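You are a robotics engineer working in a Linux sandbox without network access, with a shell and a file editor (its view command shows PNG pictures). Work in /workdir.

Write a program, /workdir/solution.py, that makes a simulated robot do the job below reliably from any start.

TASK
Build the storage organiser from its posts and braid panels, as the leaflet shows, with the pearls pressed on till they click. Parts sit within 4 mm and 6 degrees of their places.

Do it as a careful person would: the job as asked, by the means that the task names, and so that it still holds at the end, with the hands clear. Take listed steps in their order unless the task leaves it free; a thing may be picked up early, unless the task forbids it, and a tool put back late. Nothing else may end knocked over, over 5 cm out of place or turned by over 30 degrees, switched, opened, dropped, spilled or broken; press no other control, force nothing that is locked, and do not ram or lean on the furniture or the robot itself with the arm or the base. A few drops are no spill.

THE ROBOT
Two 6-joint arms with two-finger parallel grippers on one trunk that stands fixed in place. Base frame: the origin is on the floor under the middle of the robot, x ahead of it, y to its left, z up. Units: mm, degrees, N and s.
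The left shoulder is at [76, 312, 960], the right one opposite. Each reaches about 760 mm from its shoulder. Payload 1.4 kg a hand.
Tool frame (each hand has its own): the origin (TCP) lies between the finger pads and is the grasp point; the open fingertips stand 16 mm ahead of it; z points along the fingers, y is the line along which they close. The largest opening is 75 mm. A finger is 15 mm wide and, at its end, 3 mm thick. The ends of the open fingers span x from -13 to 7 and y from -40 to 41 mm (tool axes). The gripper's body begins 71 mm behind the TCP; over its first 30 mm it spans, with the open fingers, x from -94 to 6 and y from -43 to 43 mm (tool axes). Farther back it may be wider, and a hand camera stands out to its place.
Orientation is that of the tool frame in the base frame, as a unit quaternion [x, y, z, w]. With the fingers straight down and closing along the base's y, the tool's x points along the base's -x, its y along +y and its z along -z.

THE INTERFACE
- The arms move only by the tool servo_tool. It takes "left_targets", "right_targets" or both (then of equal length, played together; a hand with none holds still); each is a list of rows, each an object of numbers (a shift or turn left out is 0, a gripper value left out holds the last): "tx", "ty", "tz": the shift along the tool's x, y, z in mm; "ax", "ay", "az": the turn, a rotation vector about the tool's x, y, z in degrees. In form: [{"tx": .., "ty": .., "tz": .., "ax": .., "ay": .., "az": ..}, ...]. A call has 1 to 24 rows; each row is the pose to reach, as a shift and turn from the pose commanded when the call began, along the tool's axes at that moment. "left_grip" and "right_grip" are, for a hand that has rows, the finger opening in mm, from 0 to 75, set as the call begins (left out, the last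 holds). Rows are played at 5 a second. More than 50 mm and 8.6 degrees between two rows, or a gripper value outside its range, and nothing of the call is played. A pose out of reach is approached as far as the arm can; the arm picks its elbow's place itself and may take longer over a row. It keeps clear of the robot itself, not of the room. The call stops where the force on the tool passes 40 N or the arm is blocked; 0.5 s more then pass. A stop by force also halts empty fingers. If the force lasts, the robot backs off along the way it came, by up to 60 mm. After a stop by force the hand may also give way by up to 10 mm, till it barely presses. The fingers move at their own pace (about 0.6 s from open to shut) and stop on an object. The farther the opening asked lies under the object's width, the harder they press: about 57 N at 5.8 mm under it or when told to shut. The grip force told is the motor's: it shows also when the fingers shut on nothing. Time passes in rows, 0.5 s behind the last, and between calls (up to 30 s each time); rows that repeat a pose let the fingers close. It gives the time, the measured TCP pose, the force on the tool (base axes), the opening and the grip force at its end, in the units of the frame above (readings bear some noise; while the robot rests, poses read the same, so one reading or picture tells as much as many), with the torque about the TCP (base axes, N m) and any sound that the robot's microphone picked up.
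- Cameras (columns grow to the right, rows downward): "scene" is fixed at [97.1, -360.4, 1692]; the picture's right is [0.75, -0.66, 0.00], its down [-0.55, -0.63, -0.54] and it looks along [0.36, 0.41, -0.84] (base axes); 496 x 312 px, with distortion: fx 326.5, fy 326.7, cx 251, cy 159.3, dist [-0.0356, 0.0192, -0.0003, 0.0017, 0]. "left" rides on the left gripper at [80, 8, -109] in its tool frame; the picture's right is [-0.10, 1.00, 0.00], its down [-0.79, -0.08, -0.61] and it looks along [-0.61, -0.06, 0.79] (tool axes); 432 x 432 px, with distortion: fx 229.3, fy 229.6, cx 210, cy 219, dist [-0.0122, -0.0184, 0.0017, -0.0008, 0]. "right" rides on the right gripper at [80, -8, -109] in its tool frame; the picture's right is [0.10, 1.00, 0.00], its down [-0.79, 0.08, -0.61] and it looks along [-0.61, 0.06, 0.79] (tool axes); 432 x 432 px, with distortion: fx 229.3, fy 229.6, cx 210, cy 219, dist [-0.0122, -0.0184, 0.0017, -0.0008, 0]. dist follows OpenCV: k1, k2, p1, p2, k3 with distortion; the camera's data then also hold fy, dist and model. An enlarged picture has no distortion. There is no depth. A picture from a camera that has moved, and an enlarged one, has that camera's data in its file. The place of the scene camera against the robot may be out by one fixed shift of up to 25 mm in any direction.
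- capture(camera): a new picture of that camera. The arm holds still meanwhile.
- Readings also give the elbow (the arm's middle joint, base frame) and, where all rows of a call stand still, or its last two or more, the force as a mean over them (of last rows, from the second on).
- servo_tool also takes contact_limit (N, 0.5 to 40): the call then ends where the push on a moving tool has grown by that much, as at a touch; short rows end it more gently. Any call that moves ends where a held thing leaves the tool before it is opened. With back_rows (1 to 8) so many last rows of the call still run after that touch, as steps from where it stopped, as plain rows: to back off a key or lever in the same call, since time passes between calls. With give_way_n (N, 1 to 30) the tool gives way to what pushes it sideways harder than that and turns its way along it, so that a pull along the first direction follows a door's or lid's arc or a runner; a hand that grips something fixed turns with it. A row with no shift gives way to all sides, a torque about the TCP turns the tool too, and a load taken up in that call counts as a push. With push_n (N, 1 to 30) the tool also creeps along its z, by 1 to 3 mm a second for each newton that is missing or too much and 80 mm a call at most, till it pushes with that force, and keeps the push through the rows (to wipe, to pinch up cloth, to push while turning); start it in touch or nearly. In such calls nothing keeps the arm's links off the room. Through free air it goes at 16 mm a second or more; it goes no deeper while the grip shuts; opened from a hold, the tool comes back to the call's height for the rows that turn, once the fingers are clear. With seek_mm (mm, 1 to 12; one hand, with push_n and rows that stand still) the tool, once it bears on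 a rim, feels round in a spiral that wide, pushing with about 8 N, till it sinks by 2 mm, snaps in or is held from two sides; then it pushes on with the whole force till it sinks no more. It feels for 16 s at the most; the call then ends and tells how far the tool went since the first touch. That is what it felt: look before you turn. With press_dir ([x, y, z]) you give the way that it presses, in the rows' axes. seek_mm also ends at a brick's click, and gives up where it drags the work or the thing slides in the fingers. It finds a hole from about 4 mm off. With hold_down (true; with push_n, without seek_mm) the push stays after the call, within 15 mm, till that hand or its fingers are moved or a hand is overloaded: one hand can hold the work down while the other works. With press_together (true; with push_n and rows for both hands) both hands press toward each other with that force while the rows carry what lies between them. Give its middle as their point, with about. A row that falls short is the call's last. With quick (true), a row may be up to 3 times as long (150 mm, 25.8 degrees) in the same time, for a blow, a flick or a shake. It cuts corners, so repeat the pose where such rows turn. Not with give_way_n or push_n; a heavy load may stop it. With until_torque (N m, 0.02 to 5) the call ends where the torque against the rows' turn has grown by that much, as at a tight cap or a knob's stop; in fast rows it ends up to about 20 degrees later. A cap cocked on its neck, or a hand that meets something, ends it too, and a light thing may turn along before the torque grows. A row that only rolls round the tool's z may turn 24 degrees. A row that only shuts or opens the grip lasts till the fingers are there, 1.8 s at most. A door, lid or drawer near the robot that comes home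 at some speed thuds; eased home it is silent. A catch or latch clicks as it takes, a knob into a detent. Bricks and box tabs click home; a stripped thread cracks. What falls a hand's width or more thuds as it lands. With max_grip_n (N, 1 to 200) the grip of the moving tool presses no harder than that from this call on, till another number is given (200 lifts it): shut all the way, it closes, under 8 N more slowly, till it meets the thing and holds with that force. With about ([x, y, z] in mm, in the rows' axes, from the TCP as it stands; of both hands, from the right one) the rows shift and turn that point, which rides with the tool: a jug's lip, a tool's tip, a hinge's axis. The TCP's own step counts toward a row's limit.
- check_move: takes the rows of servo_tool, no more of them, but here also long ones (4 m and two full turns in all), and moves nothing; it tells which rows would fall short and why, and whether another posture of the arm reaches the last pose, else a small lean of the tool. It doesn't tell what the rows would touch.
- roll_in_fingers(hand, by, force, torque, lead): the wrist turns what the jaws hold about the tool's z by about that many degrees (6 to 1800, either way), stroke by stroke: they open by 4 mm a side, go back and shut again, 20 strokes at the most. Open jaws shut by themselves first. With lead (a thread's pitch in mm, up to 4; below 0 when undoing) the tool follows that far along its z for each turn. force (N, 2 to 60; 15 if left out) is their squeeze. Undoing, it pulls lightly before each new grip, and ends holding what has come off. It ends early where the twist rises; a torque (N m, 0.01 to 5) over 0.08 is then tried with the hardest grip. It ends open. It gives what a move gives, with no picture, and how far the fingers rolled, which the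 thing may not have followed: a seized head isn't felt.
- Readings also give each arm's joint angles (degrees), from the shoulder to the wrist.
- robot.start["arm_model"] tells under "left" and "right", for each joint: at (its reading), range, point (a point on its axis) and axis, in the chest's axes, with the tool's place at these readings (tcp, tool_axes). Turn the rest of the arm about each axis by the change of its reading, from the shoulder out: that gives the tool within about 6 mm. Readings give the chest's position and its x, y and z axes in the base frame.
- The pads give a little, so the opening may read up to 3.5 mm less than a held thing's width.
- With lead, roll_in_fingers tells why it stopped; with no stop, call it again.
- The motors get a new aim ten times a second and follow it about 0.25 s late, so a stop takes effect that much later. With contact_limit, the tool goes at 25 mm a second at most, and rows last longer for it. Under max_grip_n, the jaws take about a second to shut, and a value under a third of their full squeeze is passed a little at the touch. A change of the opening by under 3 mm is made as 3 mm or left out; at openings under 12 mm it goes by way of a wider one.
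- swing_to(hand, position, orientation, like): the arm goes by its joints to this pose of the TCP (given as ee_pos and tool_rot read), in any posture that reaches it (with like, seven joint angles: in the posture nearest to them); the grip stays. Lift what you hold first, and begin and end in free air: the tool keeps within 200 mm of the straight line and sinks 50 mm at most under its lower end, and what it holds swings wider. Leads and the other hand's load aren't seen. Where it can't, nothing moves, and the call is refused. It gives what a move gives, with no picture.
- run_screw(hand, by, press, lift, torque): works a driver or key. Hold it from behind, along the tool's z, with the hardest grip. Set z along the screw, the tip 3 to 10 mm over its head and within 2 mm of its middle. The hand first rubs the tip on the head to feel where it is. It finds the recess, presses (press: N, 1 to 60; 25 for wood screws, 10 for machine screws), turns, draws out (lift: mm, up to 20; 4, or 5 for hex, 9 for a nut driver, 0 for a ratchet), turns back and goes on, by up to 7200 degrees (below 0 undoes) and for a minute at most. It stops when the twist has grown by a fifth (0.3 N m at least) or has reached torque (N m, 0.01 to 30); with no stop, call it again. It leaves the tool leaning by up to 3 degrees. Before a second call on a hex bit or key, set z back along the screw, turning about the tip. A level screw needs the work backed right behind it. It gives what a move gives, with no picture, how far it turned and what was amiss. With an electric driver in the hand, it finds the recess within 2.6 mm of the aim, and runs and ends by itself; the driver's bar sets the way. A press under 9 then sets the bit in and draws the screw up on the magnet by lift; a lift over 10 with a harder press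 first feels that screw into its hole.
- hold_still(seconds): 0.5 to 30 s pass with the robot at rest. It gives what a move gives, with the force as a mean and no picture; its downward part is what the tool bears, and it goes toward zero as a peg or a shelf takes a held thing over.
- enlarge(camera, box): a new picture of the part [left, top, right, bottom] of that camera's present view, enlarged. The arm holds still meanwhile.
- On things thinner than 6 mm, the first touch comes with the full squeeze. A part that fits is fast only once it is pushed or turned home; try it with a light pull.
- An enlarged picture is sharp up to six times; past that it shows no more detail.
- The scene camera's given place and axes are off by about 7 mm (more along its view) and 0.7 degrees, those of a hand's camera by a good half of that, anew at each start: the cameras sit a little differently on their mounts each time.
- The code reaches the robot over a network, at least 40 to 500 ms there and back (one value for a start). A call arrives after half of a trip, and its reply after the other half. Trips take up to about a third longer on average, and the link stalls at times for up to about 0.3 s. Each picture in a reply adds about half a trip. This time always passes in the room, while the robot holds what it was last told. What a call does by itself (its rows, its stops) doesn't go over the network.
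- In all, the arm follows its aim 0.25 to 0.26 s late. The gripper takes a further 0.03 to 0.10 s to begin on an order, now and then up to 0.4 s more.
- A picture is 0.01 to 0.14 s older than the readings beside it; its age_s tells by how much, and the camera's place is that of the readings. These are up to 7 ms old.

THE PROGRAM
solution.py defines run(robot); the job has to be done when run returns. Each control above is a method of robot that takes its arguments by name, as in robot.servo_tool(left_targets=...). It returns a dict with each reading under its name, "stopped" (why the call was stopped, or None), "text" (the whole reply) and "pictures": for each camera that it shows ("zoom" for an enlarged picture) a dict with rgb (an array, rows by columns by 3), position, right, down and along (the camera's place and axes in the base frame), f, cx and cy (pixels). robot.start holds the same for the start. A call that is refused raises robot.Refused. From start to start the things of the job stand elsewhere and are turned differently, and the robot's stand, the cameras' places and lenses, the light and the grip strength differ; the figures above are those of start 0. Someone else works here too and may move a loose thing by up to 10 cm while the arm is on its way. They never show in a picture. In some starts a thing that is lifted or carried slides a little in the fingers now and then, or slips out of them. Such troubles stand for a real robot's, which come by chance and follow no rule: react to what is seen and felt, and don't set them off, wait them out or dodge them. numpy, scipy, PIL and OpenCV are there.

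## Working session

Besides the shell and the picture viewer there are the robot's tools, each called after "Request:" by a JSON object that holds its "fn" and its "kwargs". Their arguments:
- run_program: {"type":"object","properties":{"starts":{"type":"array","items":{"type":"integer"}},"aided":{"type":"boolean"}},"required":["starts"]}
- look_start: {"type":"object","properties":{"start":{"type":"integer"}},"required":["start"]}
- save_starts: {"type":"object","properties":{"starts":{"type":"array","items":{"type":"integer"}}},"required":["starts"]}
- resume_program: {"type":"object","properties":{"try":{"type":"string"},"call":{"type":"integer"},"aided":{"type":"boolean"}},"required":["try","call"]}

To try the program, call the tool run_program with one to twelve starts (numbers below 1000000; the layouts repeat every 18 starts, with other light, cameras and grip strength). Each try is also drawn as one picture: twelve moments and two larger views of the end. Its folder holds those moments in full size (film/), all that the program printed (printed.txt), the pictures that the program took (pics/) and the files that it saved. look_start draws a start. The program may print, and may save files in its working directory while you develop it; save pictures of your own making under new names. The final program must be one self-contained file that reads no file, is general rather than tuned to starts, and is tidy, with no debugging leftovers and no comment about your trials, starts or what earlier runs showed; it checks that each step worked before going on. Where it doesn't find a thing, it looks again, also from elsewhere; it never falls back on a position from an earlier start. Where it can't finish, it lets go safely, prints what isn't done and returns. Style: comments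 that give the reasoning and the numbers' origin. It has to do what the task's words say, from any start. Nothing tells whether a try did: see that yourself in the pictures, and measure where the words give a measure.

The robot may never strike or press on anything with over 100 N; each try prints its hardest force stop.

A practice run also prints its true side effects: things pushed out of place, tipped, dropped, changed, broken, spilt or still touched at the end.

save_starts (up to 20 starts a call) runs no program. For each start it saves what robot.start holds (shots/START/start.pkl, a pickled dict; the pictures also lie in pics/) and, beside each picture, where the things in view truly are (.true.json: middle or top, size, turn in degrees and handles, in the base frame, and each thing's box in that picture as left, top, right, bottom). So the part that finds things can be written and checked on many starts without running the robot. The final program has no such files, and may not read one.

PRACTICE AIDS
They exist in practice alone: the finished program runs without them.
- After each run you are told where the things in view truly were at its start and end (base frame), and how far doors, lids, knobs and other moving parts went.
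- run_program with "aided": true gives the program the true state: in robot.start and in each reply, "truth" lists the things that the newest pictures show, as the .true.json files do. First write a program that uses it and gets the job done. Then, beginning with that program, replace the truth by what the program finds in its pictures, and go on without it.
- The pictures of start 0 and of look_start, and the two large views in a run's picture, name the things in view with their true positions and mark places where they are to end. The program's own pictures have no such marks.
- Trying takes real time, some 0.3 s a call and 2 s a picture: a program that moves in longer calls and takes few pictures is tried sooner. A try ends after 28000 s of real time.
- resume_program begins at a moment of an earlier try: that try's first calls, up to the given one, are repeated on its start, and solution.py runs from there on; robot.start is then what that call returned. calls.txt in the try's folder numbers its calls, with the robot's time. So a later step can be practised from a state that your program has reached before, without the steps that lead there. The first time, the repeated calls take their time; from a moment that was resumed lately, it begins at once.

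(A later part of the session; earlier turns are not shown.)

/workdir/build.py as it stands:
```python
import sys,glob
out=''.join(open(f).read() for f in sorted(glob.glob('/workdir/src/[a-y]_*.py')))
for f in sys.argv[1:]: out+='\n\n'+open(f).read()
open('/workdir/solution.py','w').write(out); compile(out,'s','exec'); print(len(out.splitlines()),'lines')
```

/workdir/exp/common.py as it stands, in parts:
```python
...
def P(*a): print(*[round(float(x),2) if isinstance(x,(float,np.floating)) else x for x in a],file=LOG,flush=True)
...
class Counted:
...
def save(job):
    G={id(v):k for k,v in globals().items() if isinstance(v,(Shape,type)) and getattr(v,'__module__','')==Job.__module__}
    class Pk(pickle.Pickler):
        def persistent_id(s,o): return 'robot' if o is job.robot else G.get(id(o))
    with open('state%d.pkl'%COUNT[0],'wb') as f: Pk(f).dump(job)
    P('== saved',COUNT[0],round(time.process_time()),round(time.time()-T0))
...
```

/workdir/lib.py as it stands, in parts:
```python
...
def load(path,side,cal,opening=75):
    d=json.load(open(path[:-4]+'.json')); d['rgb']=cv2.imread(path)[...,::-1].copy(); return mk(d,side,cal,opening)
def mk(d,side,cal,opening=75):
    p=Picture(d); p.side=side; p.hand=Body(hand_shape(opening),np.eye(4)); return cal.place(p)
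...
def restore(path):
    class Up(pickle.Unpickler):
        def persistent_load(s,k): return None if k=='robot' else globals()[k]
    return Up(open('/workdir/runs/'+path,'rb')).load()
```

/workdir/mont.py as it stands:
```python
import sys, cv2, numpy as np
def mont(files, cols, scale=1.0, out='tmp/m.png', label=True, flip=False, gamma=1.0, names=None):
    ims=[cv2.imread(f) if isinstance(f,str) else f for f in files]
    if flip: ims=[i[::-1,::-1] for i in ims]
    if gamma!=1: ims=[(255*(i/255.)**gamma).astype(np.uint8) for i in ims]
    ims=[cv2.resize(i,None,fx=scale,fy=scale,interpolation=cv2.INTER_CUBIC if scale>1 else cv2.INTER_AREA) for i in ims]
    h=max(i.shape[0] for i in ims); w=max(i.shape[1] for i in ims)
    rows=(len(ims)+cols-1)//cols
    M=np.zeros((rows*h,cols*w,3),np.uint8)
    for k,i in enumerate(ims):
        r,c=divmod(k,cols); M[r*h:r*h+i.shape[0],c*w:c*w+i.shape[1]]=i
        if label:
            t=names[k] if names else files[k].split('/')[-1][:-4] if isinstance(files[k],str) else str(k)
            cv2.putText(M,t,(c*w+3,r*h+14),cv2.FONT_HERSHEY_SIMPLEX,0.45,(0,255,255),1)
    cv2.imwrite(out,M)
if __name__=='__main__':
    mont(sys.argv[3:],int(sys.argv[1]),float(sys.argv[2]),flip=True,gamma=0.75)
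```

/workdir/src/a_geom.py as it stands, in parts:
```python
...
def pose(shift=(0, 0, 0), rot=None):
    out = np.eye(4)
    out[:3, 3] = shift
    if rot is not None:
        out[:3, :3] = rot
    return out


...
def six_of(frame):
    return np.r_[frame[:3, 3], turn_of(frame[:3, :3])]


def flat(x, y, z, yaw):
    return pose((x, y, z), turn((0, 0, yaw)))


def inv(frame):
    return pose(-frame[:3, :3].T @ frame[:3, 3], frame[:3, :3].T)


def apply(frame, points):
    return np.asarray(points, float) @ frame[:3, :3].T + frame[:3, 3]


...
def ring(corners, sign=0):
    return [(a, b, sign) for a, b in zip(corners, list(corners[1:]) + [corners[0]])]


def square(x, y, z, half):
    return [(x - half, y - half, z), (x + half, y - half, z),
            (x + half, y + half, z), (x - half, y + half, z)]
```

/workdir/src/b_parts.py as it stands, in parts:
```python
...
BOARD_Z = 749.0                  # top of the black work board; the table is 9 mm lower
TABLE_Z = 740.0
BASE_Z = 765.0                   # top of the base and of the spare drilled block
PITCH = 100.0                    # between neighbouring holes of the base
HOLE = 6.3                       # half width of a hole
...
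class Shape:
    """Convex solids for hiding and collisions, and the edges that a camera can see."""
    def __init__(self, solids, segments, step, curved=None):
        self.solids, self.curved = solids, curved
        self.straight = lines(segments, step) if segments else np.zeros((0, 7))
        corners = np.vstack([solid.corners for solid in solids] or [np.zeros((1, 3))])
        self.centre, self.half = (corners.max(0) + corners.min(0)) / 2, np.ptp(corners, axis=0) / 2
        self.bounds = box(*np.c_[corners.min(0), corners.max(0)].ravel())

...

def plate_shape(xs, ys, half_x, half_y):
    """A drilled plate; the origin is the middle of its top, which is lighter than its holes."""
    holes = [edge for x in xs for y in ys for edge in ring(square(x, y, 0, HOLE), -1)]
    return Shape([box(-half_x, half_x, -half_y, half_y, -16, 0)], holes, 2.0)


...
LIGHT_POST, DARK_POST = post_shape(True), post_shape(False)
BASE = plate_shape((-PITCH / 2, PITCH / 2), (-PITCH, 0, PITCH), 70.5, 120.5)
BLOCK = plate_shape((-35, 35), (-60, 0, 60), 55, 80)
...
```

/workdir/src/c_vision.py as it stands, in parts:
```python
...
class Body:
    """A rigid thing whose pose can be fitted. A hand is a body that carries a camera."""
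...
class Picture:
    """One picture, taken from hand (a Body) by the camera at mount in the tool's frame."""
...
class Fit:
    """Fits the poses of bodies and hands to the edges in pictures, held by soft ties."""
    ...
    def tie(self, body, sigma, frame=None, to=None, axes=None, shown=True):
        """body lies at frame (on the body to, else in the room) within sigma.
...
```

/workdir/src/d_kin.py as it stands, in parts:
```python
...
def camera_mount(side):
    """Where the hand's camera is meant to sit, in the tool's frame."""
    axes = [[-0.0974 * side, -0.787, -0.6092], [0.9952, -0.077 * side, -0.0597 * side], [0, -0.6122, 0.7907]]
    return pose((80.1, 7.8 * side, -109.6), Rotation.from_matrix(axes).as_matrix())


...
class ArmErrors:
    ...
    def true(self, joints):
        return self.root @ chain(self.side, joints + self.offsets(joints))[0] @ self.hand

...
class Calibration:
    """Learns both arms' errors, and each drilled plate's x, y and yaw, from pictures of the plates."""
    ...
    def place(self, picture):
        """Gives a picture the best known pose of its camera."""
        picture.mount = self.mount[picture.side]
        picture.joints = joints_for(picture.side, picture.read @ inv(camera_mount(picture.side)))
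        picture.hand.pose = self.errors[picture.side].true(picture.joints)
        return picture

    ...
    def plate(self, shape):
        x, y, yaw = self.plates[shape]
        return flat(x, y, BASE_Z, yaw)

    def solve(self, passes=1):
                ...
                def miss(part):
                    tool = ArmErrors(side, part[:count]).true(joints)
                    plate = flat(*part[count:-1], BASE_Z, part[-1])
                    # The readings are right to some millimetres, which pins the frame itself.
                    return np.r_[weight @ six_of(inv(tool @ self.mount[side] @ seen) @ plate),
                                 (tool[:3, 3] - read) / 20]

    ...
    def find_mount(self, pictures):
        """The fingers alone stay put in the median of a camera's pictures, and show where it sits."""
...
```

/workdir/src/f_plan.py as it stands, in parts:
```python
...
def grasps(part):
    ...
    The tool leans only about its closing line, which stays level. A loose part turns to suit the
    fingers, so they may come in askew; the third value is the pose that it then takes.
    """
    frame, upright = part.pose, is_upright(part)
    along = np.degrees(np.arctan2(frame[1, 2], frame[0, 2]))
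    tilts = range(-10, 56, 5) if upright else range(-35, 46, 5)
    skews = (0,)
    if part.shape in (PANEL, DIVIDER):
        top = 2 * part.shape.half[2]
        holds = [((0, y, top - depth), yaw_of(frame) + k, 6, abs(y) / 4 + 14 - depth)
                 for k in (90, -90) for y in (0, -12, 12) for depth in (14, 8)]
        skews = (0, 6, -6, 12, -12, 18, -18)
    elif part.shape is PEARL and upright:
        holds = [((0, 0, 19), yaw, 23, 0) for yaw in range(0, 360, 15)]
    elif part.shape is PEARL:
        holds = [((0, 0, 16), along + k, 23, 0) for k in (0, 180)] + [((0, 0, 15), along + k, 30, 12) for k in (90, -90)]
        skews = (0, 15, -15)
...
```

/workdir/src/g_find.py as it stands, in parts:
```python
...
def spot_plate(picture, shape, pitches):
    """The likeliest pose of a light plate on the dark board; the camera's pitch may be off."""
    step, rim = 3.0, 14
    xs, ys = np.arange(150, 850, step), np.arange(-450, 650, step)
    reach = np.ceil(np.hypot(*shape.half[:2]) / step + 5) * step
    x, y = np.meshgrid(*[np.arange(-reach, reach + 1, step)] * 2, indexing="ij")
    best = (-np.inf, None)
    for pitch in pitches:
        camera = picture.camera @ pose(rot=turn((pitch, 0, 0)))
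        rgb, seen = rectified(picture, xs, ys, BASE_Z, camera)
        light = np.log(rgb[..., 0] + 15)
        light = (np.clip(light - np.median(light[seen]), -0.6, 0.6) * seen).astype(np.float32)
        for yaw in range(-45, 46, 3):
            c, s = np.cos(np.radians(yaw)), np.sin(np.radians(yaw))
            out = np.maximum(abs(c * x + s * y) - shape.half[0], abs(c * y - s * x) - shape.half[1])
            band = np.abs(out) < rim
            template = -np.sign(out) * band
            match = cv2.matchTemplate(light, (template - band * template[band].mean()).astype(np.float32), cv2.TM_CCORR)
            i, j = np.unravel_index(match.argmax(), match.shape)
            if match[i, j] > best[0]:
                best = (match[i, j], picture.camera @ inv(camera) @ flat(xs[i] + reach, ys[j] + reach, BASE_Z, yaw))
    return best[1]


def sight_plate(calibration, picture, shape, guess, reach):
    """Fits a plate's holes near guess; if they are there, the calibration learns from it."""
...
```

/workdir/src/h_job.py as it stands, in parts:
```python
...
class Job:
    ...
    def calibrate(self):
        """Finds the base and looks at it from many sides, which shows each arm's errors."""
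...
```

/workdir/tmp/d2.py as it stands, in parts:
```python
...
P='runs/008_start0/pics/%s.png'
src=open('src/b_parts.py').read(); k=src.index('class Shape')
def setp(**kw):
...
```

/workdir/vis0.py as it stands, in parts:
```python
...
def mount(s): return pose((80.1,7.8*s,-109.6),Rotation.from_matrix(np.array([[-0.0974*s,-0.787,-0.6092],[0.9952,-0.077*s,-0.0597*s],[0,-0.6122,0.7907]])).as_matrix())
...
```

```bash
cd /workdir
python3 - <<'E'
from lib import *
V=pickle.load(open('runs/013_start4/views.pkl','rb'))
ims=[r['rgb'][...,::-1] for s,t,r in V]
mont(ims[:11]+ims[17:22],4,0.8,flip=True,gamma=.8)
E
```

```text
(no output)
```

View /workdir/tmp/m.png

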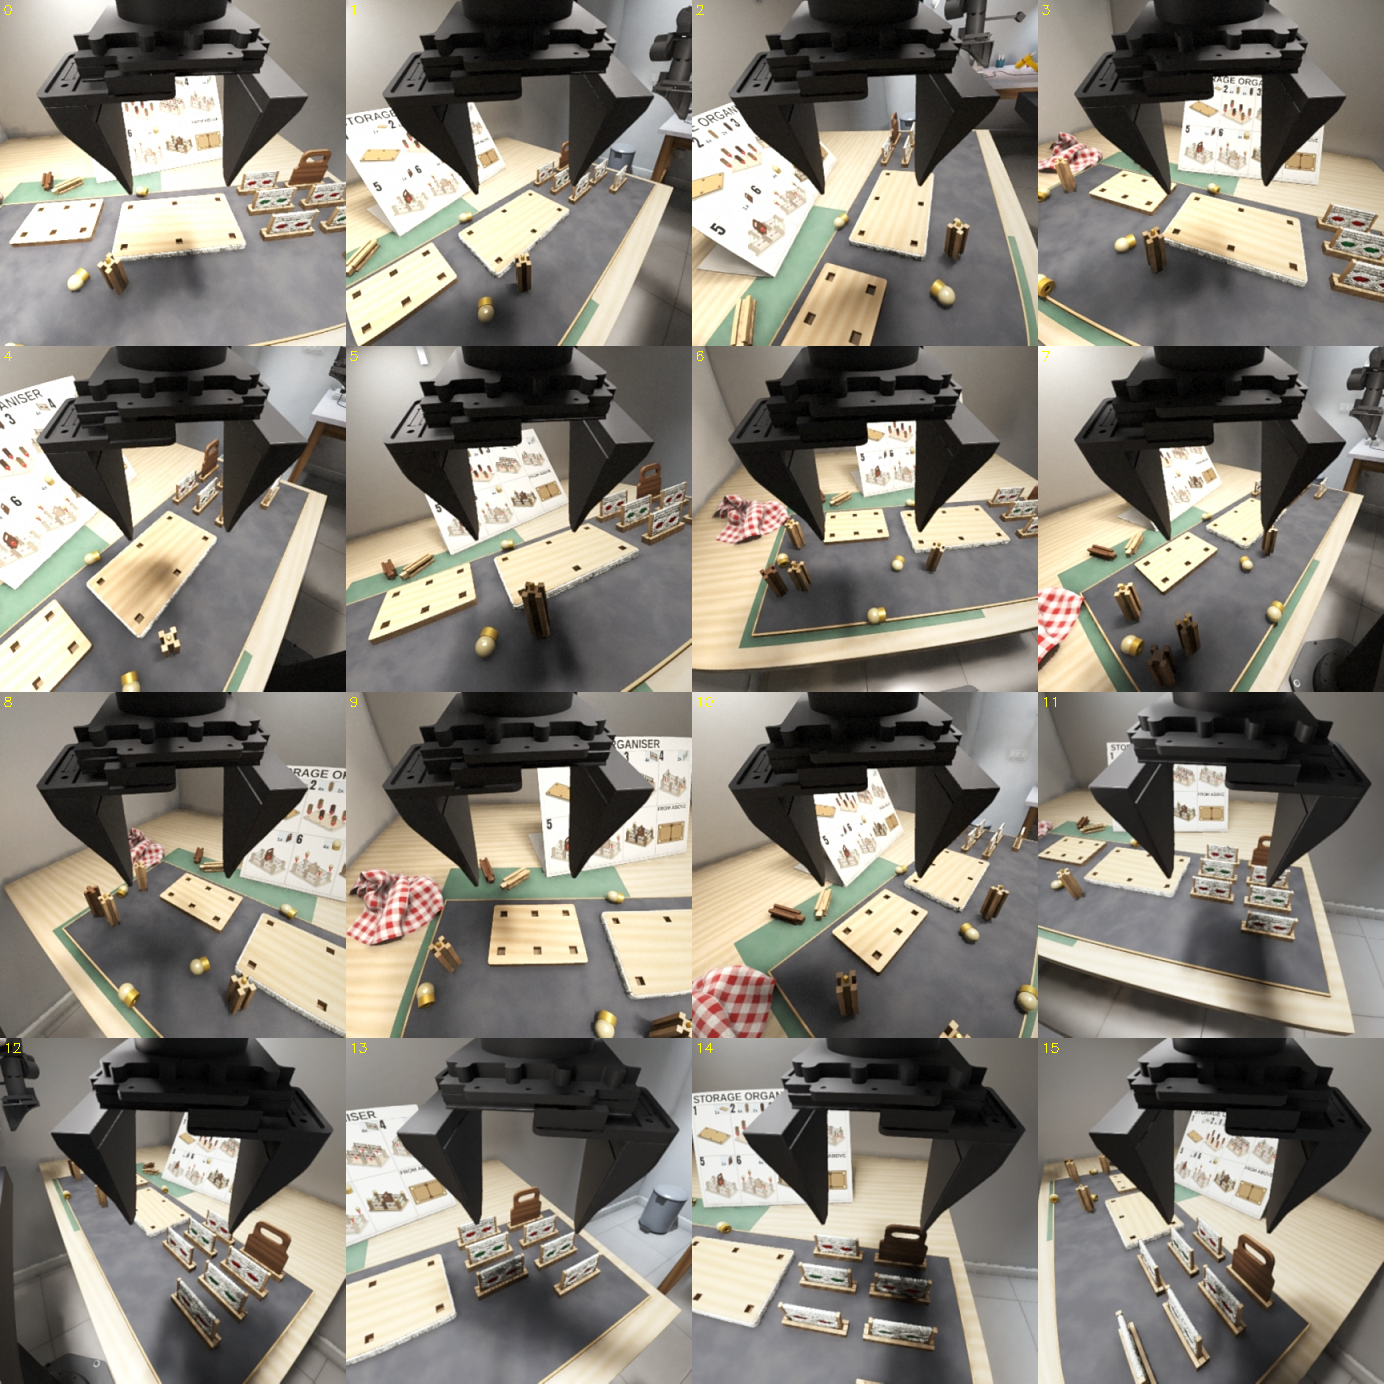

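```bash
cd /workdir; cat > exp/j8.py <<'E'
def run(robot):
    job=Job(Counted(robot)); V=[]; t0=time.time()
    def view_from(arm,tool):
        p=Job.view_from(job,arm,tool)
        n=sum(v[0]==arm.side and v[1]=='whole' for v in V)
        if p: V.append((arm.side,'whole',arm_raw[0]))
        if p and n>=6:
            for b in ([0,0,216,216],[216,0,432,216]):
                V.append((arm.side,'zoom',job.robot.enlarge(camera=arm.name,box=b)['pictures']['zoom']))
        return p
    arm_raw=[None]; init=Picture.__init__
    def spy(s,raw): arm_raw[0]=raw; init(s,raw)
    Picture.__init__=spy; job.view_from=view_from
    try: job.calibrate()
    finally: pickle.dump(V,open('views.pkl','wb'))
    cal=job.calibration
    P(job.base.pose[:3,3],[f.pose[:3,3] for f in job.fixtures[:1]],len(cal.sightings),np.std([six_of(inv(cal.errors[s].true(j)@cal.mount[s]@seen)@cal.plate(n)) for s,j,seen,n,w in cal.sightings],0)*10)
    save(job); P(time.strftime('%X',time.gmtime(t0)),time.strftime('%X'))
E
python3 build.py exp/common.py exp/j8.py
```

```text
1606 lines
```

Request:
{"fn": "run_program", "kwargs": {"starts": [1,3,4,7,8,9,13,15]}}

```text
start 1: the program crashed; ended at 89 s after 88 calls; force stops 0; side effects: none; picture: runs/021_start1/film.png
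truly, at the start (base frame, mm): organiser base middle [500.0, 100.0, 757.0], turned -90.0 degrees; corner post middle [635.0, 345.0, 783.0], turned 62.0 degrees; corner post middle [329.0, 387.0, 792.0], turned -52.0 degrees; dark post middle [660.0, 395.0, 779.0], turned 23.0 degrees; dark post middle [369.0, 255.0, 788.0], turned -157.0 degrees; corner post middle [395.0, 417.0, 792.0], turned -24.0 degrees; corner post middle [355.0, 477.0, 792.0], turned 177.0 degrees; braid panel middle [580.0, -110.0, 780.0], turned -90.0 degrees; braid panel middle [515.0, -235.0, 780.0], turned -90.0 degrees; braid panel middle [450.0, -110.0, 780.0], turned -90.0 degrees; braid panel middle [385.0, -235.0, 780.0], turned -90.0 degrees; braid panel middle [450.0, -235.0, 780.0], turned -90.0 degrees; braid panel middle [515.0, -110.0, 780.0], turned -90.0 degrees; handle divider middle [580.0, -235.0, 803.0], turned -90.0 degrees; pearl finial middle [317.0, 319.0, 761.0], turned 75.0 degrees; pearl finial middle [657.0, 438.0, 752.0], turned 155.0 degrees
truly, at the end (base frame, mm): organiser base middle [500.0, 100.0, 757.0], turned -90.0 degrees; corner post middle [635.0, 345.0, 783.0], turned 62.0 degrees; corner post middle [329.0, 387.0, 792.0], turned -52.0 degrees; dark post middle [660.0, 395.0, 779.0], turned 23.0 degrees; dark post middle [369.0, 255.0, 788.0], turned -157.0 degrees; corner post middle [395.0, 417.0, 792.0], turned -24.0 degrees; corner post middle [355.0, 477.0, 792.0], turned 177.0 degrees; braid panel middle [580.0, -110.0, 780.0], turned -90.0 degrees; braid panel middle [515.0, -235.0, 780.0], turned -90.0 degrees; braid panel middle [450.0, -110.0, 780.0], turned -90.0 degrees; braid panel middle [385.0, -235.0, 780.0], turned -90.0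 degrees; braid panel middle [450.0, -235.0, 780.0], turned -90.0 degrees; braid panel middle [515.0, -110.0, 780.0], turned -90.0 degrees; handle divider middle [580.0, -235.0, 803.0], turned -90.0 degrees; pearl finial middle [317.0, 319.0, 761.0], turned 75.0 degrees; pearl finial middle [657.0, 438.0, 752.0], turned 155.0 degrees
Traceback (most recent call last):
  File "solution.py", line 1606, in run
    save(job); P(time.strftime('%X',time.gmtime(t0)),time.strftime('%X'))
    ~~~~^^^^^
  File "solution.py", line 1568, in save
    with open('state%d.pkl'%COUNT[0],'wb') as f: Pk(f).dump(job)
                                                 ~~~~~~~~~~^^^^^
AttributeError: Can't get local object 'run.<locals>.view_from'

start 3: the program crashed; ended at 80 s after 88 calls; force stops 0; side effects: none; picture: runs/021_start3/film.png
truly, at the start (base frame, mm): organiser base middle [550.0, 100.0, 757.0], turned -90.0 degrees; corner post middle [699.0, 406.0, 783.0], turned -164.0 degrees; corner post middle [542.0, 481.0, 792.0], turned 158.0 degrees; dark post middle [378.0, 310.0, 788.0], turned -105.0 degrees; dark post middle [454.0, 321.0, 788.0], turned -81.0 degrees; corner post middle [405.0, 503.0, 792.0], turned -71.0 degrees; corner post middle [505.0, 359.0, 792.0], turned 12.0 degrees; braid panel middle [630.0, -110.0, 780.0], turned -90.0 degrees; braid panel middle [565.0, -235.0, 780.0], turned -90.0 degrees; braid panel middle [500.0, -110.0, 780.0], turned -90.0 degrees; braid panel middle [435.0, -235.0, 780.0], turned -90.0 degrees; braid panel middle [500.0, -235.0, 780.0], turned -90.0 degrees; braid panel middle [565.0, -110.0, 780.0], turned -90.0 degrees; handle divider middle [630.0, -235.0, 803.0], turned -90.0 degrees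; pearl finial middle [412.0, 455.0, 761.0], turned 151.0 degrees; pearl finial middle [465.0, 484.0, 761.0], turned -101.0 degrees
truly, at the end (base frame, mm): organiser base middle [550.0, 100.0, 757.0], turned -90.0 degrees; corner post middle [699.0, 406.0, 783.0], turned -164.0 degrees; corner post middle [542.0, 481.0, 792.0], turned 158.0 degrees; dark post middle [378.0, 310.0, 788.0], turned -105.0 degrees; dark post middle [454.0, 321.0, 788.0], turned -81.0 degrees; corner post middle [405.0, 503.0, 792.0], turned -71.0 degrees; corner post middle [505.0, 359.0, 792.0], turned 12.0 degrees; braid panel middle [630.0, -110.0, 780.0], turned -90.0 degrees; braid panel middle [565.0, -235.0, 780.0], turned -90.0 degrees; braid panel middle [500.0, -110.0, 780.0], turned -90.0 degrees; braid panel middle [435.0, -235.0, 780.0], turned -90.0 degrees; braid panel middle [500.0, -235.0, 780.0], turned -90.0 degrees; braid panel middle [565.0, -110.0, 780.0], turned -90.0 degrees; handle divider middle [630.0, -235.0, 803.0], turned -90.0 degrees; pearl finial middle [412.0, 455.0, 761.0], turned 151.0 degrees; pearl finial middle [465.0, 484.0, 761.0], turned -101.0 degrees
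Traceback (most recent call last):
  File "solution.py", line 1606, in run
    save(job); P(time.strftime('%X',time.gmtime(t0)),time.strftime('%X'))
    ~~~~^^^^^
  File "solution.py", line 1568, in save
    with open('state%d.pkl'%COUNT[0],'wb') as f: Pk(f).dump(job)
                                                 ~~~~~~~~~~^^^^^
AttributeError: Can't get local object 'run.<locals>.view_from'

start 4: the program crashed; ended at 86 s after 88 calls; force stops 0; side effects: none; picture: runs/021_start4/film.png
truly, at the start (base frame, mm): organiser base middle [500.0, 100.0, 757.0], turned -90.0 degrees; corner post middle [386.0, 199.0, 792.0], turned 54.0 degrees; corner post middle [371.0, 458.0, 792.0], turned 79.0 degrees; dark post middle [367.0, 503.0, 788.0], turned -141.0 degrees; dark post middle [698.0, 459.0, 751.0], turned 113.0 degrees; corner post middle [672.0, 388.0, 751.0], turned -140.0 degrees; corner post middle [482.0, 487.0, 792.0], turned 49.0 degrees; braid panel middle [580.0, -110.0, 780.0], turned -90.0 degrees; braid panel middle [515.0, -235.0, 780.0], turned -90.0 degrees; braid panel middle [450.0, -110.0, 780.0], turned -90.0 degrees; braid panel middle [385.0, -235.0, 780.0], turned -90.0 degrees; braid panel middle [450.0, -235.0, 780.0], turned -90.0 degrees; braid panel middle [515.0, -110.0, 780.0], turned -90.0 degrees; handle divider middle [580.0, -235.0, 803.0], turned -90.0 degrees; pearl finial middle [302.0, 329.0, 761.0], turned -178.0 degrees; pearl finial middle [399.0, 267.0, 761.0], turned -122.0 degrees
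truly, at the end (base frame, mm): organiser base middle [500.0, 100.0, 757.0], turned -90.0 degrees; corner post middle [386.0, 199.0, 792.0], turned 54.0 degrees; corner post middle [371.0, 458.0, 792.0], turned 79.0 degrees; dark post middle [367.0, 503.0, 788.0], turned -141.0 degrees; dark post middle [698.0, 459.0, 751.0], turned 113.0 degrees; corner post middle [672.0, 388.0, 751.0], turned -140.0 degrees; corner post middle [482.0, 487.0, 792.0], turned 49.0 degrees; braid panel middle [580.0, -110.0, 780.0], turned -90.0 degrees; braid panel middle [515.0, -235.0, 780.0], turned -90.0 degrees; braid panel middle [450.0, -110.0, 780.0], turned -90.0 degrees; braid panel middle [385.0, -235.0, 780.0], turned -90.0 degrees; braid panel middle [450.0, -235.0, 780.0], turned -90.0 degrees; braid panel middle [515.0, -110.0, 780.0], turned -90.0 degrees; handle divider middle [580.0, -235.0, 803.0], turned -90.0 degrees; pearl finial middle [302.0, 329.0, 761.0], turned -178.0 degrees; pearl finial middle [399.0, 267.0, 761.0], turned -122.0 degrees
Traceback (most recent call last):
  File "solution.py", line 1606, in run
    save(job); P(time.strftime('%X',time.gmtime(t0)),time.strftime('%X'))
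    ~~~~^^^^^
  File "solution.py", line 1568, in save
    with open('state%d.pkl'%COUNT[0],'wb') as f: Pk(f).dump(job)
                                                 ~~~~~~~~~~^^^^^
AttributeError: Can't get local object 'run.<locals>.view_from'

start 7: the program crashed; ended at 76 s after 88 calls; force stops 0; side effects: none; picture: runs/021_start7/film.png
truly, at the start (base frame, mm): organiser base middle [400.0, -50.0, 757.0], turned -90.0 degrees; corner post middle [340.0, 109.0, 792.0], turned 13.0 degrees; corner post middle [573.0, 341.0, 751.0], turned 111.0 degrees; dark post middle [318.0, 178.0, 788.0], turned 119.0 degrees; dark post middle [411.0, 338.0, 788.0], turned -4.0 degrees; corner post middle [565.0, 239.0, 783.0], turned 129.0 degrees; corner post middle [246.0, 226.0, 792.0], turned -122.0 degrees; braid panel middle [480.0, -260.0, 780.0], turned -90.0 degrees; braid panel middle [415.0, -385.0, 780.0], turned -90.0 degrees; braid panel middle [350.0, -260.0, 780.0], turned -90.0 degrees; braid panel middle [285.0, -385.0, 780.0], turned -90.0 degrees; braid panel middle [350.0, -385.0, 780.0], turned -90.0 degrees; braid panel middle [415.0, -260.0, 780.0], turned -90.0 degrees; handle divider middle [480.0, -385.0, 803.0], turned -90.0 degrees; pearl finial middle [514.0, 191.0, 761.0], turned -7.0 degrees; pearl finial middle [277.0, 306.0, 761.0], turned -117.0 degrees
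truly, at the end (base frame, mm): organiser base middle [400.0, -50.0, 757.0], turned -90.0 degrees; corner post middle [340.0, 109.0, 792.0], turned 13.0 degrees; corner post middle [573.0, 341.0, 751.0], turned 111.0 degrees; dark post middle [318.0, 178.0, 788.0], turned 119.0 degrees; dark post middle [411.0, 338.0, 788.0], turned -4.0 degrees; corner post middle [565.0, 239.0, 783.0], turned 129.0 degrees; corner post middle [246.0, 226.0, 792.0], turned -122.0 degrees; braid panel middle [480.0, -260.0, 780.0], turned -90.0 degrees; braid panel middle [415.0, -385.0, 780.0], turned -90.0 degrees; braid panel middle [350.0, -260.0, 780.0], turned -90.0 degrees; braid panel middle [285.0, -385.0, 780.0], turned -90.0 degrees; braid panel middle [350.0, -385.0, 780.0], turned -90.0 degrees; braid panel middle [415.0, -260.0, 780.0], turned -90.0 degrees; handle divider middle [480.0, -385.0, 803.0], turned -90.0 degrees; pearl finial middle [514.0, 191.0, 761.0], turned -7.0 degrees; pearl finial middle [277.0, 306.0, 761.0], turned -117.0 degrees
Traceback (most recent call last):
  File "solution.py", line 1606, in run
    save(job); P(time.strftime('%X',time.gmtime(t0)),time.strftime('%X'))
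    ~~~~^^^^^
  File "solution.py", line 1568, in save
    with open('state%d.pkl'%COUNT[0],'wb') as f: Pk(f).dump(job)
                                                 ~~~~~~~~~~^^^^^
AttributeError: Can't get local object 'run.<locals>.view_from'

start 8: the program crashed; ended at 68 s after 84 calls; force stops 0; side effects: none; picture: runs/021_start8/film.png
truly, at the start (base frame, mm): organiser base middle [500.0, 50.0, 757.0], turned -90.0 degrees; corner post middle [451.0, 444.0, 792.0], turned -8.0 degrees; corner post middle [400.0, 387.0, 792.0], turned 95.0 degrees; dark post middle [531.0, 416.0, 788.0], turned -155.0 degrees; dark post middle [409.0, 244.0, 788.0], turned 170.0 degrees; corner post middle [597.0, 453.0, 792.0], turned 90.0 degrees; corner post middle [326.0, 151.0, 792.0], turned -96.0 degrees; braid panel middle [580.0, -160.0, 780.0], turned -90.0 degrees; braid panel middle [515.0, -285.0, 780.0], turned -90.0 degrees; braid panel middle [450.0, -160.0, 780.0], turned -90.0 degrees; braid panel middle [385.0, -285.0, 780.0], turned -90.0 degrees; braid panel middle [450.0, -285.0, 780.0], turned -90.0 degrees; braid panel middle [515.0, -160.0, 780.0], turned -90.0 degrees; handle divider middle [580.0, -285.0, 803.0], turned -90.0 degrees; pearl finial middle [396.0, 105.0, 761.0], turned -52.0 degrees; pearl finial middle [342.0, 336.0, 761.0], turned 119.0 degrees
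truly, at the end (base frame, mm): organiser base middle [500.0, 50.0, 757.0], turned -90.0 degrees; corner post middle [451.0, 444.0, 792.0], turned -8.0 degrees; corner post middle [400.0, 387.0, 792.0], turned 95.0 degrees; dark post middle [531.0, 416.0, 788.0], turned -155.0 degrees; dark post middle [409.0, 244.0, 788.0], turned 170.0 degrees; corner post middle [597.0, 453.0, 792.0], turned 90.0 degrees; corner post middle [326.0, 151.0, 792.0], turned -96.0 degrees; braid panel middle [580.0, -160.0, 780.0], turned -90.0 degrees; braid panel middle [515.0, -285.0, 780.0], turned -90.0 degrees; braid panel middle [450.0, -160.0, 780.0], turned -90.0 degrees; braid panel middle [385.0, -285.0, 780.0], turned -90.0 degrees; braid panel middle [450.0, -285.0, 780.0], turned -90.0 degrees; braid panel middle [515.0, -160.0, 780.0], turned -90.0 degrees; handle divider middle [580.0, -285.0, 803.0], turned -90.0 degrees; pearl finial middle [396.0, 105.0, 761.0], turned -52.0 degrees; pearl finial middle [342.0, 336.0, 761.0], turned 119.0 degrees
Traceback (most recent call last):
  File "solution.py", line 1606, in run
    save(job); P(time.strftime('%X',time.gmtime(t0)),time.strftime('%X'))
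    ~~~~^^^^^
  File "solution.py", line 1568, in save
    with open('state%d.pkl'%COUNT[0],'wb') as f: Pk(f).dump(job)
                                                 ~~~~~~~~~~^^^^^
AttributeError: Can't get local object 'run.<locals>.view_from'

start 9: the program crashed; ended at 69 s after 88 calls; force stops 0; side effects: none; picture: runs/021_start9/film.png
truly, at the start (base frame, mm): organiser base middle [449.0, -53.0, 757.0], turned -91.0 degrees; corner post middle [407.0, 229.0, 792.0], turned -48.0 degrees; corner post middle [369.0, 288.0, 792.0], turned -105.0 degrees; dark post middle [429.0, 339.0, 788.0], turned -56.0 degrees; dark post middle [603.0, 248.0, 779.0], turned -151.0 degrees; corner post middle [274.0, 203.0, 792.0], turned 161.0 degrees; corner post middle [406.0, 148.0, 792.0], turned 6.0 degrees; braid panel middle [525.0, -265.0, 780.0], turned -91.0 degrees; braid panel middle [458.0, -389.0, 780.0], turned -91.0 degrees; braid panel middle [395.0, -263.0, 780.0], turned -91.0 degrees; braid panel middle [328.0, -386.0, 780.0], turned -91.0 degrees; braid panel middle [393.0, -387.0, 780.0], turned -91.0 degrees; braid panel middle [460.0, -264.0, 780.0], turned -91.0 degrees; handle divider middle [523.0, -390.0, 803.0], turned -91.0 degrees; pearl finial middle [294.0, 72.0, 761.0], turned 9.0 degrees; pearl finial middle [280.0, 313.0, 761.0], turned -134.0 degrees
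truly, at the end (base frame, mm): organiser base middle [449.0, -53.0, 757.0], turned -91.0 degrees; corner post middle [407.0, 229.0, 792.0], turned -48.0 degrees; corner post middle [369.0, 288.0, 792.0], turned -105.0 degrees; dark post middle [429.0, 339.0, 788.0], turned -56.0 degrees; dark post middle [603.0, 248.0, 779.0], turned -151.0 degrees; corner post middle [274.0, 203.0, 792.0], turned 161.0 degrees; corner post middle [406.0, 148.0, 792.0], turned 6.0 degrees; braid panel middle [525.0, -265.0, 780.0], turned -91.0 degrees; braid panel middle [458.0, -389.0, 780.0], turned -91.0 degrees; braid panel middle [395.0, -263.0, 780.0], turned -91.0 degrees; braid panel middle [328.0, -386.0, 780.0], turned -91.0 degrees; braid panel middle [393.0, -387.0, 780.0], turned -91.0 degrees; braid panel middle [460.0, -264.0, 780.0], turned -91.0 degrees; handle divider middle [523.0, -390.0, 803.0], turned -91.0 degrees; pearl finial middle [294.0, 72.0, 761.0], turned 9.0 degrees; pearl finial middle [280.0, 313.0, 761.0], turned -134.0 degrees
Traceback (most recent call last):
  File "solution.py", line 1606, in run
    save(job); P(time.strftime('%X',time.gmtime(t0)),time.strftime('%X'))
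    ~~~~^^^^^
  File "solution.py", line 1568, in save
    with open('state%d.pkl'%COUNT[0],'wb') as f: Pk(f).dump(job)
                                                 ~~~~~~~~~~^^^^^
AttributeError: Can't get local object 'run.<locals>.view_from'

start 13: the program crashed; ended at 119 s after 88 calls; force stops 0; side effects: none; picture: runs/021_start13/film.png
truly, at the start (base frame, mm): organiser base middle [500.0, 50.0, 757.0], turned -90.0 degrees; corner post middle [531.0, 446.0, 792.0], turned 150.0 degrees; corner post middle [358.0, 446.0, 792.0], turned -16.0 degrees; dark post middle [326.0, 228.0, 788.0], turned -106.0 degrees; dark post middle [336.0, 127.0, 788.0], turned 113.0 degrees; corner post middle [427.0, 250.0, 792.0], turned 126.0 degrees; corner post middle [635.0, 348.0, 783.0], turned 28.0 degrees; braid panel middle [580.0, -160.0, 780.0], turned -90.0 degrees; braid panel middle [515.0, -285.0, 780.0], turned -90.0 degrees; braid panel middle [450.0, -160.0, 780.0], turned -90.0 degrees; braid panel middle [385.0, -285.0, 780.0], turned -90.0 degrees; braid panel middle [450.0, -285.0, 780.0], turned -90.0 degrees; braid panel middle [515.0, -160.0, 780.0], turned -90.0 degrees; handle divider middle [580.0, -285.0, 803.0], turned -90.0 degrees; pearl finial middle [267.0, 105.0, 755.0], turned 66.0 degrees; pearl finial middle [343.0, 347.0, 761.0], turned -55.0 degrees
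truly, at the end (base frame, mm): organiser base middle [500.0, 50.0, 757.0], turned -90.0 degrees; corner post middle [531.0, 446.0, 792.0], turned 150.0 degrees; corner post middle [358.0, 446.0, 792.0], turned -16.0 degrees; dark post middle [326.0, 228.0, 788.0], turned -106.0 degrees; dark post middle [336.0, 127.0, 788.0], turned 113.0 degrees; corner post middle [427.0, 250.0, 792.0], turned 126.0 degrees; corner post middle [635.0, 348.0, 783.0], turned 28.0 degrees; braid panel middle [580.0, -160.0, 780.0], turned -90.0 degrees; braid panel middle [515.0, -285.0, 780.0], turned -90.0 degrees; braid panel middle [450.0, -160.0, 780.0], turned -90.0 degrees; braid panel middle [385.0, -285.0, 780.0], turned -90.0 degrees; braid panel middle [450.0, -285.0, 780.0], turned -90.0 degrees; braid panel middle [515.0, -160.0, 780.0], turned -90.0 degrees; handle divider middle [580.0, -285.0, 803.0], turned -90.0 degrees; pearl finial middle [267.0, 105.0, 755.0], turned 66.0 degrees; pearl finial middle [343.0, 347.0, 761.0], turned -55.0 degrees
Traceback (most recent call last):
  File "solution.py", line 1606, in run
    save(job); P(time.strftime('%X',time.gmtime(t0)),time.strftime('%X'))
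    ~~~~^^^^^
  File "solution.py", line 1568, in save
    with open('state%d.pkl'%COUNT[0],'wb') as f: Pk(f).dump(job)
                                                 ~~~~~~~~~~^^^^^
AttributeError: Can't get local object 'run.<locals>.view_from'

start 15: the program crashed; ended at 82 s after 88 calls; force stops 0; side effects: none; picture: runs/021_start15/film.png
truly, at the start (base frame, mm): organiser base middle [550.0, 0.0, 757.0], turned -90.0 degrees; corner post middle [691.0, 250.0, 783.0], turned -116.0 degrees; corner post middle [497.0, 374.0, 792.0], turned -48.0 degrees; dark post middle [395.0, 151.0, 788.0], turned -117.0 degrees; dark post middle [494.0, 263.0, 788.0], turned -66.0 degrees; corner post middle [377.0, 199.0, 792.0], turned 27.0 degrees; braid panel middle [630.0, -210.0, 780.0], turned -90.0 degrees; braid panel middle [565.0, -335.0, 780.0], turned -90.0 degrees; braid panel middle [500.0, -210.0, 780.0], turned -90.0 degrees; braid panel middle [435.0, -335.0, 780.0], turned -90.0 degrees; braid panel middle [500.0, -335.0, 780.0], turned -90.0 degrees; braid panel middle [565.0, -210.0, 780.0], turned -90.0 degrees; handle divider middle [630.0, -335.0, 803.0], turned -90.0 degrees; pearl finial middle [418.0, 53.0, 761.0], turned 104.0 degrees; pearl finial middle [505.0, 316.0, 761.0], turned -9.0 degrees; pearl finial middle [416.0, 329.0, 761.0], turned -74.0 degrees
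truly, at the end (base frame, mm): organiser base middle [550.0, 0.0, 757.0], turned -90.0 degrees; corner post middle [691.0, 250.0, 783.0], turned -116.0 degrees; corner post middle [497.0, 374.0, 792.0], turned -48.0 degrees; dark post middle [395.0, 151.0, 788.0], turned -117.0 degrees; dark post middle [494.0, 263.0, 788.0], turned -66.0 degrees; corner post middle [688.0, 311.0, 783.0], turned 172.0 degrees; corner post middle [377.0, 199.0, 792.0], turned 27.0 degrees; braid panel middle [630.0, -210.0, 780.0], turned -90.0 degrees; braid panel middle [565.0, -335.0, 780.0], turned -90.0 degrees; braid panel middle [500.0, -210.0, 780.0], turned -90.0 degrees; braid panel middle [435.0, -335.0, 780.0], turned -90.0 degrees; braid panel middle [500.0, -335.0, 780.0], turned -90.0 degrees; braid panel middle [565.0, -210.0, 780.0], turned -90.0 degrees; handle divider middle [630.0, -335.0, 803.0], turned -90.0 degrees; pearl finial middle [585.0, 385.0, 761.0], turned -136.0 degrees; pearl finial middle [418.0, 53.0, 761.0], turned 104.0 degrees
Traceback (most recent call last):
  File "solution.py", line 1606, in run
    save(job); P(time.strftime('%X',time.gmtime(t0)),time.strftime('%X'))
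    ~~~~^^^^^
  File "solution.py", line 1568, in save
    with open('state%d.pkl'%COUNT[0],'wb') as f: Pk(f).dump(job)
                                                 ~~~~~~~~~~^^^^^
AttributeError: Can't get local object 'run.<locals>.view_from'
```

```bash
cd /workdir; for d in runs/021_*; do echo $d; cat $d/log.txt | sed 's/array//g' | cut -c1-200; done
```

```text
runs/021_start1
[502.1  99.6 765. ] [([536.7, 349.3, 765. ])] 40 [ 8.5 14.1  8.4  1.7  2.2  1.9]
runs/021_start13
[500.   50.6 765. ] [([534.7, 300.1, 765. ])] 41 [ 9.2 20.3  8.5  1.8  2.1  1.6]
runs/021_start15
[552.6  -2.8 765. ] [([586.9, 246.9, 765. ])] 41 [11.6 18.  12.1  2.5  3.2  1.8]
runs/021_start3
[552.3 100.8 765. ] [([586.1, 350.7, 765. ])] 39 [10.6 27.1 17.5  2.9  6.6  2.1]
runs/021_start4
[502.6 100.  765. ] [([536.3, 349.8, 765. ])] 41 [10.6 16.4  8.9  1.9  2.7  1.9]
runs/021_start7
[407.1 -47.4 765. ] [([441.6, 202.2, 765. ])] 39 [ 9.7 17.9 10.5  2.7  3.3  2. ]
runs/021_start8
[500.4  49.5 765. ] [([534.6, 299.3, 765. ])] 39 [ 8.6 15.2 11.5  1.6  4.2  1.7]
runs/021_start9
[453.2 -52.9 765. ] [([493. , 196.2, 765. ])] 40 [12.6 19.1 12.3  2.3  3.4  2. ]
```

```bash
cd /workdir
cat >> lib.py <<'E'
STARTS=(1,3,4,7,8,9,13,15)
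def views(s): return pickle.load(open('/workdir/runs/021_start%d/views.pkl'%s,'rb'))
def truth(s):
    out={}
    for f in _g.glob('/workdir/shots/%d/**/*.true.json'%s,recursive=True):
        d=json.load(open(f))
        for t in (d if isinstance(d,list) else d.get('things',d.get('truth'))): out[json.dumps(t.get('middle'))]=t
    return list(out.values())
E
cat > tmp/k1.py <<'E'
from lib import *
print(truth(4)[1], [len(truth(s)) for s in STARTS])
for s in STARTS:
    V=[v for v in views(s) if v[1]=='whole']; cal=Calibration(); pics=[]
    for side in (1,-1):
        own=[]; 
        for i,(sd,_,raw) in enumerate([v for v in V if v[0]==side]):
            if 0<i<5: cal.solve()
            p=mk(raw,side,cal); own.append(p)
            sight_plate(cal,p,BASE,spot_plate(p,BASE,(-6,-3,0,3,6)) if i==0 else cal.plate(BASE),18)
        cal.find_mount(own); pics+=own
    cal.solve(2); pics=[cal.place(p) for p in pics]
    res=np.array([six_of(inv(cal.errors[sd].true(j)@cal.mount[sd]@seen)@cal.plate(n)) for sd,j,seen,n,w in cal.sightings])
    pickle.dump(({k:v.values for k,v in cal.errors.items()},cal.mount,cal.plate(BASE)),open('tmp/cb%d.pkl'%s,'wb'))
    B=cal.plate(BASE); blk=Body(BLOCK,B@flat(34,250,0,0)); L=[p for p in pics if p.side>0]
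    # each hole on its own
    H=Shape([],ring(square(0,0,0,HOLE),-1),2.0); out=[]
    for x in (-35,35):
        for y in (-60,0,60):
            h=Body(H,blk.pose@pose((x,y,0))); Fit(L).tie(h,[9,9,9,.1,.1,.1]).solve((5,3,2,1.5)); out.append(apply(inv(B),h.pose[:3,3]))
    out=np.array(out)
    print(s,B[:2,3],len(res),res.std(0),'mean',out.mean(0),'px',(out[3:,0]-out[:3,0]).mean().round(1),'py',((out[[2,5],1]-out[[0,3],1]).mean()/2).round(1), 'mount',six_of(inv(camera_mount(1))@cal.mount[1])[:3],six_of(inv(camera_mount(-1))@cal.mount[-1])[:3])
E
python3 tmp/k1.py
```

```text
Traceback (most recent call last):
  File "/workdir/tmp/k1.py", line 2, in <module>
    print(truth(4)[1], [len(truth(s)) for s in STARTS])
          ~~~~~~~~^^^
IndexError: list index out of range
```

```bash
cd /workdir; ls shots/4 pics | head -12; find . -name "*.true.json" | head -5; f=$(find . -name "*.true.json" | head -1); head -c 600 $f
```

```text
pics:

shots/4:
pics
start.pkl
./shots/3/pics/000_scene.true.json
./shots/3/pics/000_right.true.json
./shots/3/pics/000_left.true.json
./shots/8/pics/000_scene.true.json
./shots/8/pics/000_right.true.json
{"time_s": 0.0, "things": [{"name": "organiser base", "centre": [550.0, 100.0, 757.0], "size": [241.0, 141.0, 16.0], "yaw": -90.0, "tilt": 0, "foot_top_z": [749.0, 765.0], "box": [245, 109, 303, 162]}, {"name": "corner post", "centre": [699.0, 406.0, 783.0], "size": [22.0, 22.0, 86.0], "yaw": -164.0, "tilt": 0, "foot_top_z": [740.0, 826.0], "box": [271, 67, 278, 84]}, {"name": "corner post", "centre": [542.0, 481.0, 792.0], "size": [22.0, 22.0, 86.0], "yaw": 158.0, "tilt": 0, "foot_top_z": [749.0, 835.0], "box": [234, 64, 240, 82]}, {"name": "dark post", "centre": [378.0, 310.0, 788.0], "size"
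```

```bash
cd /workdir; sed -i "s/t.get('middle')/t['centre']/" lib.py; python3 tmp/k1.py; python3 - <<'E'
from lib import *
for s in range(18):
    T=truth(s); b=[t for t in T if 'base' in t['name']]
    print(s,len(T),sorted(set(t['name'] for t in T)-{'organiser base','corner post','dark post','braid panel','handle divider','pearl finial'}),[(int(t['centre'][0]),int(t['centre'][1]),int(t['foot_top_z'][0]),t['tilt']) for t in T if 'pearl' in t['name']])
E
```

```text
{'name': 'corner post', 'centre': [386.0, 199.0, 792.0], 'size': [22.0, 22.0, 86.0], 'yaw': 54.0, 'tilt': 0, 'foot_top_z': [749.0, 835.0], 'box': [28, 219, 63, 258]} [16, 16, 16, 16, 16, 16, 16, 16]
1 [502.    99.23] 22 [0.45 1.02 0.55 0.1  0.15 0.18] mean [ 35.35 250.33  -3.05] px 70.2 py 60.3 mount [4.47 0.97 2.06] [-1.24  1.45  3.03]
3 [552.59 100.68] 20 [0.81 1.21 1.01 0.29 0.22 0.23] mean [ 36.02 250.4   -3.79] px 70.6 py 60.4 mount [1.84 0.3  5.19] [ 1.88 -1.02  8.48]
4 [502.29  99.86] 22 [0.71 1.02 0.6  0.1  0.21 0.19] mean [ 35.11 250.21  -2.73] px 70.0 py 60.2 mount [ 1.36 -0.52 -1.02] [ 2.26 -0.13  2.21]
7 [407.9  -48.71] 21 [0.59 0.66 0.84 0.14 0.18 0.12] mean [ 35.2  250.52  -2.83] px 70.3 py 60.3 mount [ 3.86  3.51 -2.79] [2.35 0.67 1.61]
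8 [499.8   49.64] 21 [0.52 1.13 0.87 0.08 0.25 0.16] mean [ 34.91 250.37  -2.5 ] px 70.1 py 60.2 mount [ 1.4  -2.66 -6.41] [-3.09 -1.11 -1.61]
9 [453.95 -54.5 ] 21 [0.84 1.   1.15 0.15 0.27 0.16] mean [ 35.1  251.11  -2.56] px 70.2 py 60.3 mount [0.58 0.37 5.13] [4.85 4.45 0.38]
13 [499.94  50.13] 22 [0.67 0.96 0.6  0.12 0.19 0.14] mean [ 34.93 250.59  -2.53] px 69.8 py 60.3 mount [-1.49  1.46  6.24] [-0.55  1.7  -0.48]
15 [552.59  -3.  ] 22 [0.79 1.05 1.31 0.14 0.3  0.18] mean [ 34.75 250.52  -2.68] px 69.4 py 60.0 mount [-2.47  5.23  1.72] [-2.34  2.48 -5.  ]
0 16 [] [(441, 429, 748, 87), (501, 348, 748, 88)]
1 16 [] [(317, 319, 748, 88), (657, 438, 739, 87)]
2 16 [] [(358, 303, 748, 88), (400, 289, 748, 88)]
3 16 [] [(412, 455, 748, 88), (465, 484, 748, 88)]
4 16 [] [(302, 329, 748, 88), (399, 267, 748, 88)]
5 16 [] [(566, 490, 748, 88), (657, 480, 735, 88)]
6 16 [] [(349, 182, 748, 88), (426, 317, 748, 88)]
7 16 [] [(514, 191, 748, 88), (277, 306, 748, 88)]
8 16 [] [(396, 105, 748, 88), (342, 336, 748, 88)]
9 16 [] [(294, 72, 748, 88), (280, 313, 748, 88)]
10 16 [] [(309, -1, 748, 88), (262, 159, 748, 88)]
11 16 [] [(339, 227, 748, 88), (406, 285, 748, 88)]
12 16 [] [(372, 370, 748, 88), (371, 158, 748, 88)]
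13 16 [] [(267, 105, 740, 0), (343, 347, 748, 88)]
14 16 [] [(328, 317, 748, 88), (496, 356, 748, 88)]
15 16 [] [(418, 53, 748, 88), (505, 316, 748, 88), (416, 329, 748, 88)]
16 16 [] [(346, 115, 748, 88), (252, 311, 734, 87)]
17 16 [] [(567, 448, 748, 88), (457, 240, 748, 88)]
```

```bash
cd /workdir; python3 - <<'E'
s=open('src/b_parts.py').read()
s=s.replace("BASE_Z = 765.0                   # top of the base and of the spare drilled block","BASE_Z = 765.0                   # top of the base")
s=s.replace("def plate_shape(xs, ys, half_x, half_y):","def plate_shape(xs, ys, half_x, half_y, thick):").replace("half_y, -16, 0)], holes","half_y, -thick, 0)], holes")
s=s.replace("70.5, 120.5)","70.5, 120.5, 16)").replace("55, 80)","55, 80, 13)")
s=s.replace("        self.bounds =","        self.height = 2 * self.half[2]\n        self.bounds =")
open('src/b_parts.py','w').write(s)
s=open('src/d_kin.py').read()
s=s.replace("return flat(x, y, BASE_Z, yaw)","return flat(x, y, BOARD_Z + shape.height, yaw)").replace("flat(*part[count:-1], BASE_Z, part[-1])","flat(*part[count:-1], BOARD_Z + shape.height, part[-1])")
open('src/d_kin.py','w').write(s)
s=open('src/g_find.py').read()
s=s.replace("    step, rim = 3.0, 14\n","    step, rim, top = 3.0, 14, BOARD_Z + shape.height\n").replace("xs, ys, BASE_Z, camera)","xs, ys, top, camera)").replace("ys[j] + reach, BASE_Z, yaw)","ys[j] + reach, top, yaw)")
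open('src/g_find.py','w').write(s)
s=open('src/f_plan.py').read()
s=s.replace("top = 2 * part.shape.half[2]","top = part.shape.height")
open('src/f_plan.py','w').write(s)
E
cat >> lib.py <<'E'
class FakeRobot:
    class Refused(Exception): pass
    def __init__(s,st): s.start=pickle.load(open('/workdir/shots/%d/start.pkl'%st,'rb'))
    def swing_to(s,**k): return s.start|{'stopped':None}
def dump(job,path):
    G={id(v):k for k,v in globals().items() if isinstance(v,(Shape,type))}
    class Pk(pickle.Pickler):
        def persistent_id(s,o): return 'robot' if o is job.robot else G.get(id(o))
    Pk(open('/workdir/runs/'+path,'wb')).dump(job)
def surveyed(s):
    job=restore('021_start%d/job.pkl'%s); V=views(s)
    return job,[mk(r,sd,job.calibration) for sd,t,r in V if t=='whole'],[mk(r,sd,job.calibration) for sd,t,r in V if t=='zoom']
Job.trace=lambda *a: None
E
cat > tmp/k2.py <<'E'
from lib import *
for s in STARTS:
    V=[v for v in views(s) if v[1]=='whole']; job=Job(FakeRobot(s)); cal=job.calibration
    Q={sd:[r for d,_,r in V if d==sd] for sd in (1,-1)}
    job.view_from=lambda arm,tool: mk(Q[arm.side].pop(0),arm.side,cal) if Q[arm.side] else None
    job.calibrate(); del job.view_from; dump(job,'021_start%d/job.pkl'%s)
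    res=np.array([six_of(inv(cal.errors[sd].true(j)@cal.mount[sd]@seen)@cal.plate(n)) for sd,j,seen,n,w in cal.sightings])
    print(s,job.base.pose[:2,3],len(res),res.std(0),res.mean(0)[2].round(2))
ims=[]
for s in STARTS:
    job,W,Z=surveyed(s); ims+= [Z[6].rgb[...,::-1].astype(np.uint8),Z[7].rgb[...,::-1].astype(np.uint8),Z[16].rgb[...,::-1].astype(np.uint8)]
mont(ims,6,0.55,flip=True)
E
python3 tmp/k2.py
```

```text
1 [501.85  99.18] 40 [0.92 1.73 0.97 0.18 0.19 0.19] -0.05
3 [552.23 100.27] 39 [1.17 3.28 1.88 0.29 0.62 0.21] 0.17
4 [502.22  99.53] 41 [1.11 1.62 1.05 0.19 0.25 0.19] -0.06
7 [406.9  -47.95] 39 [1.   1.51 1.21 0.26 0.35 0.2 ] -0.28
8 [500.3   49.06] 39 [0.95 2.14 1.31 0.17 0.37 0.18] -0.01
9 [452.97 -53.37] 40 [1.24 1.41 1.26 0.23 0.32 0.2 ] 0.06
13 [499.84  50.1 ] 41 [0.94 1.67 0.99 0.17 0.19 0.17] -0.19
15 [552.24  -3.3 ] 41 [1.26 1.92 1.53 0.24 0.31 0.18] -0.27
```

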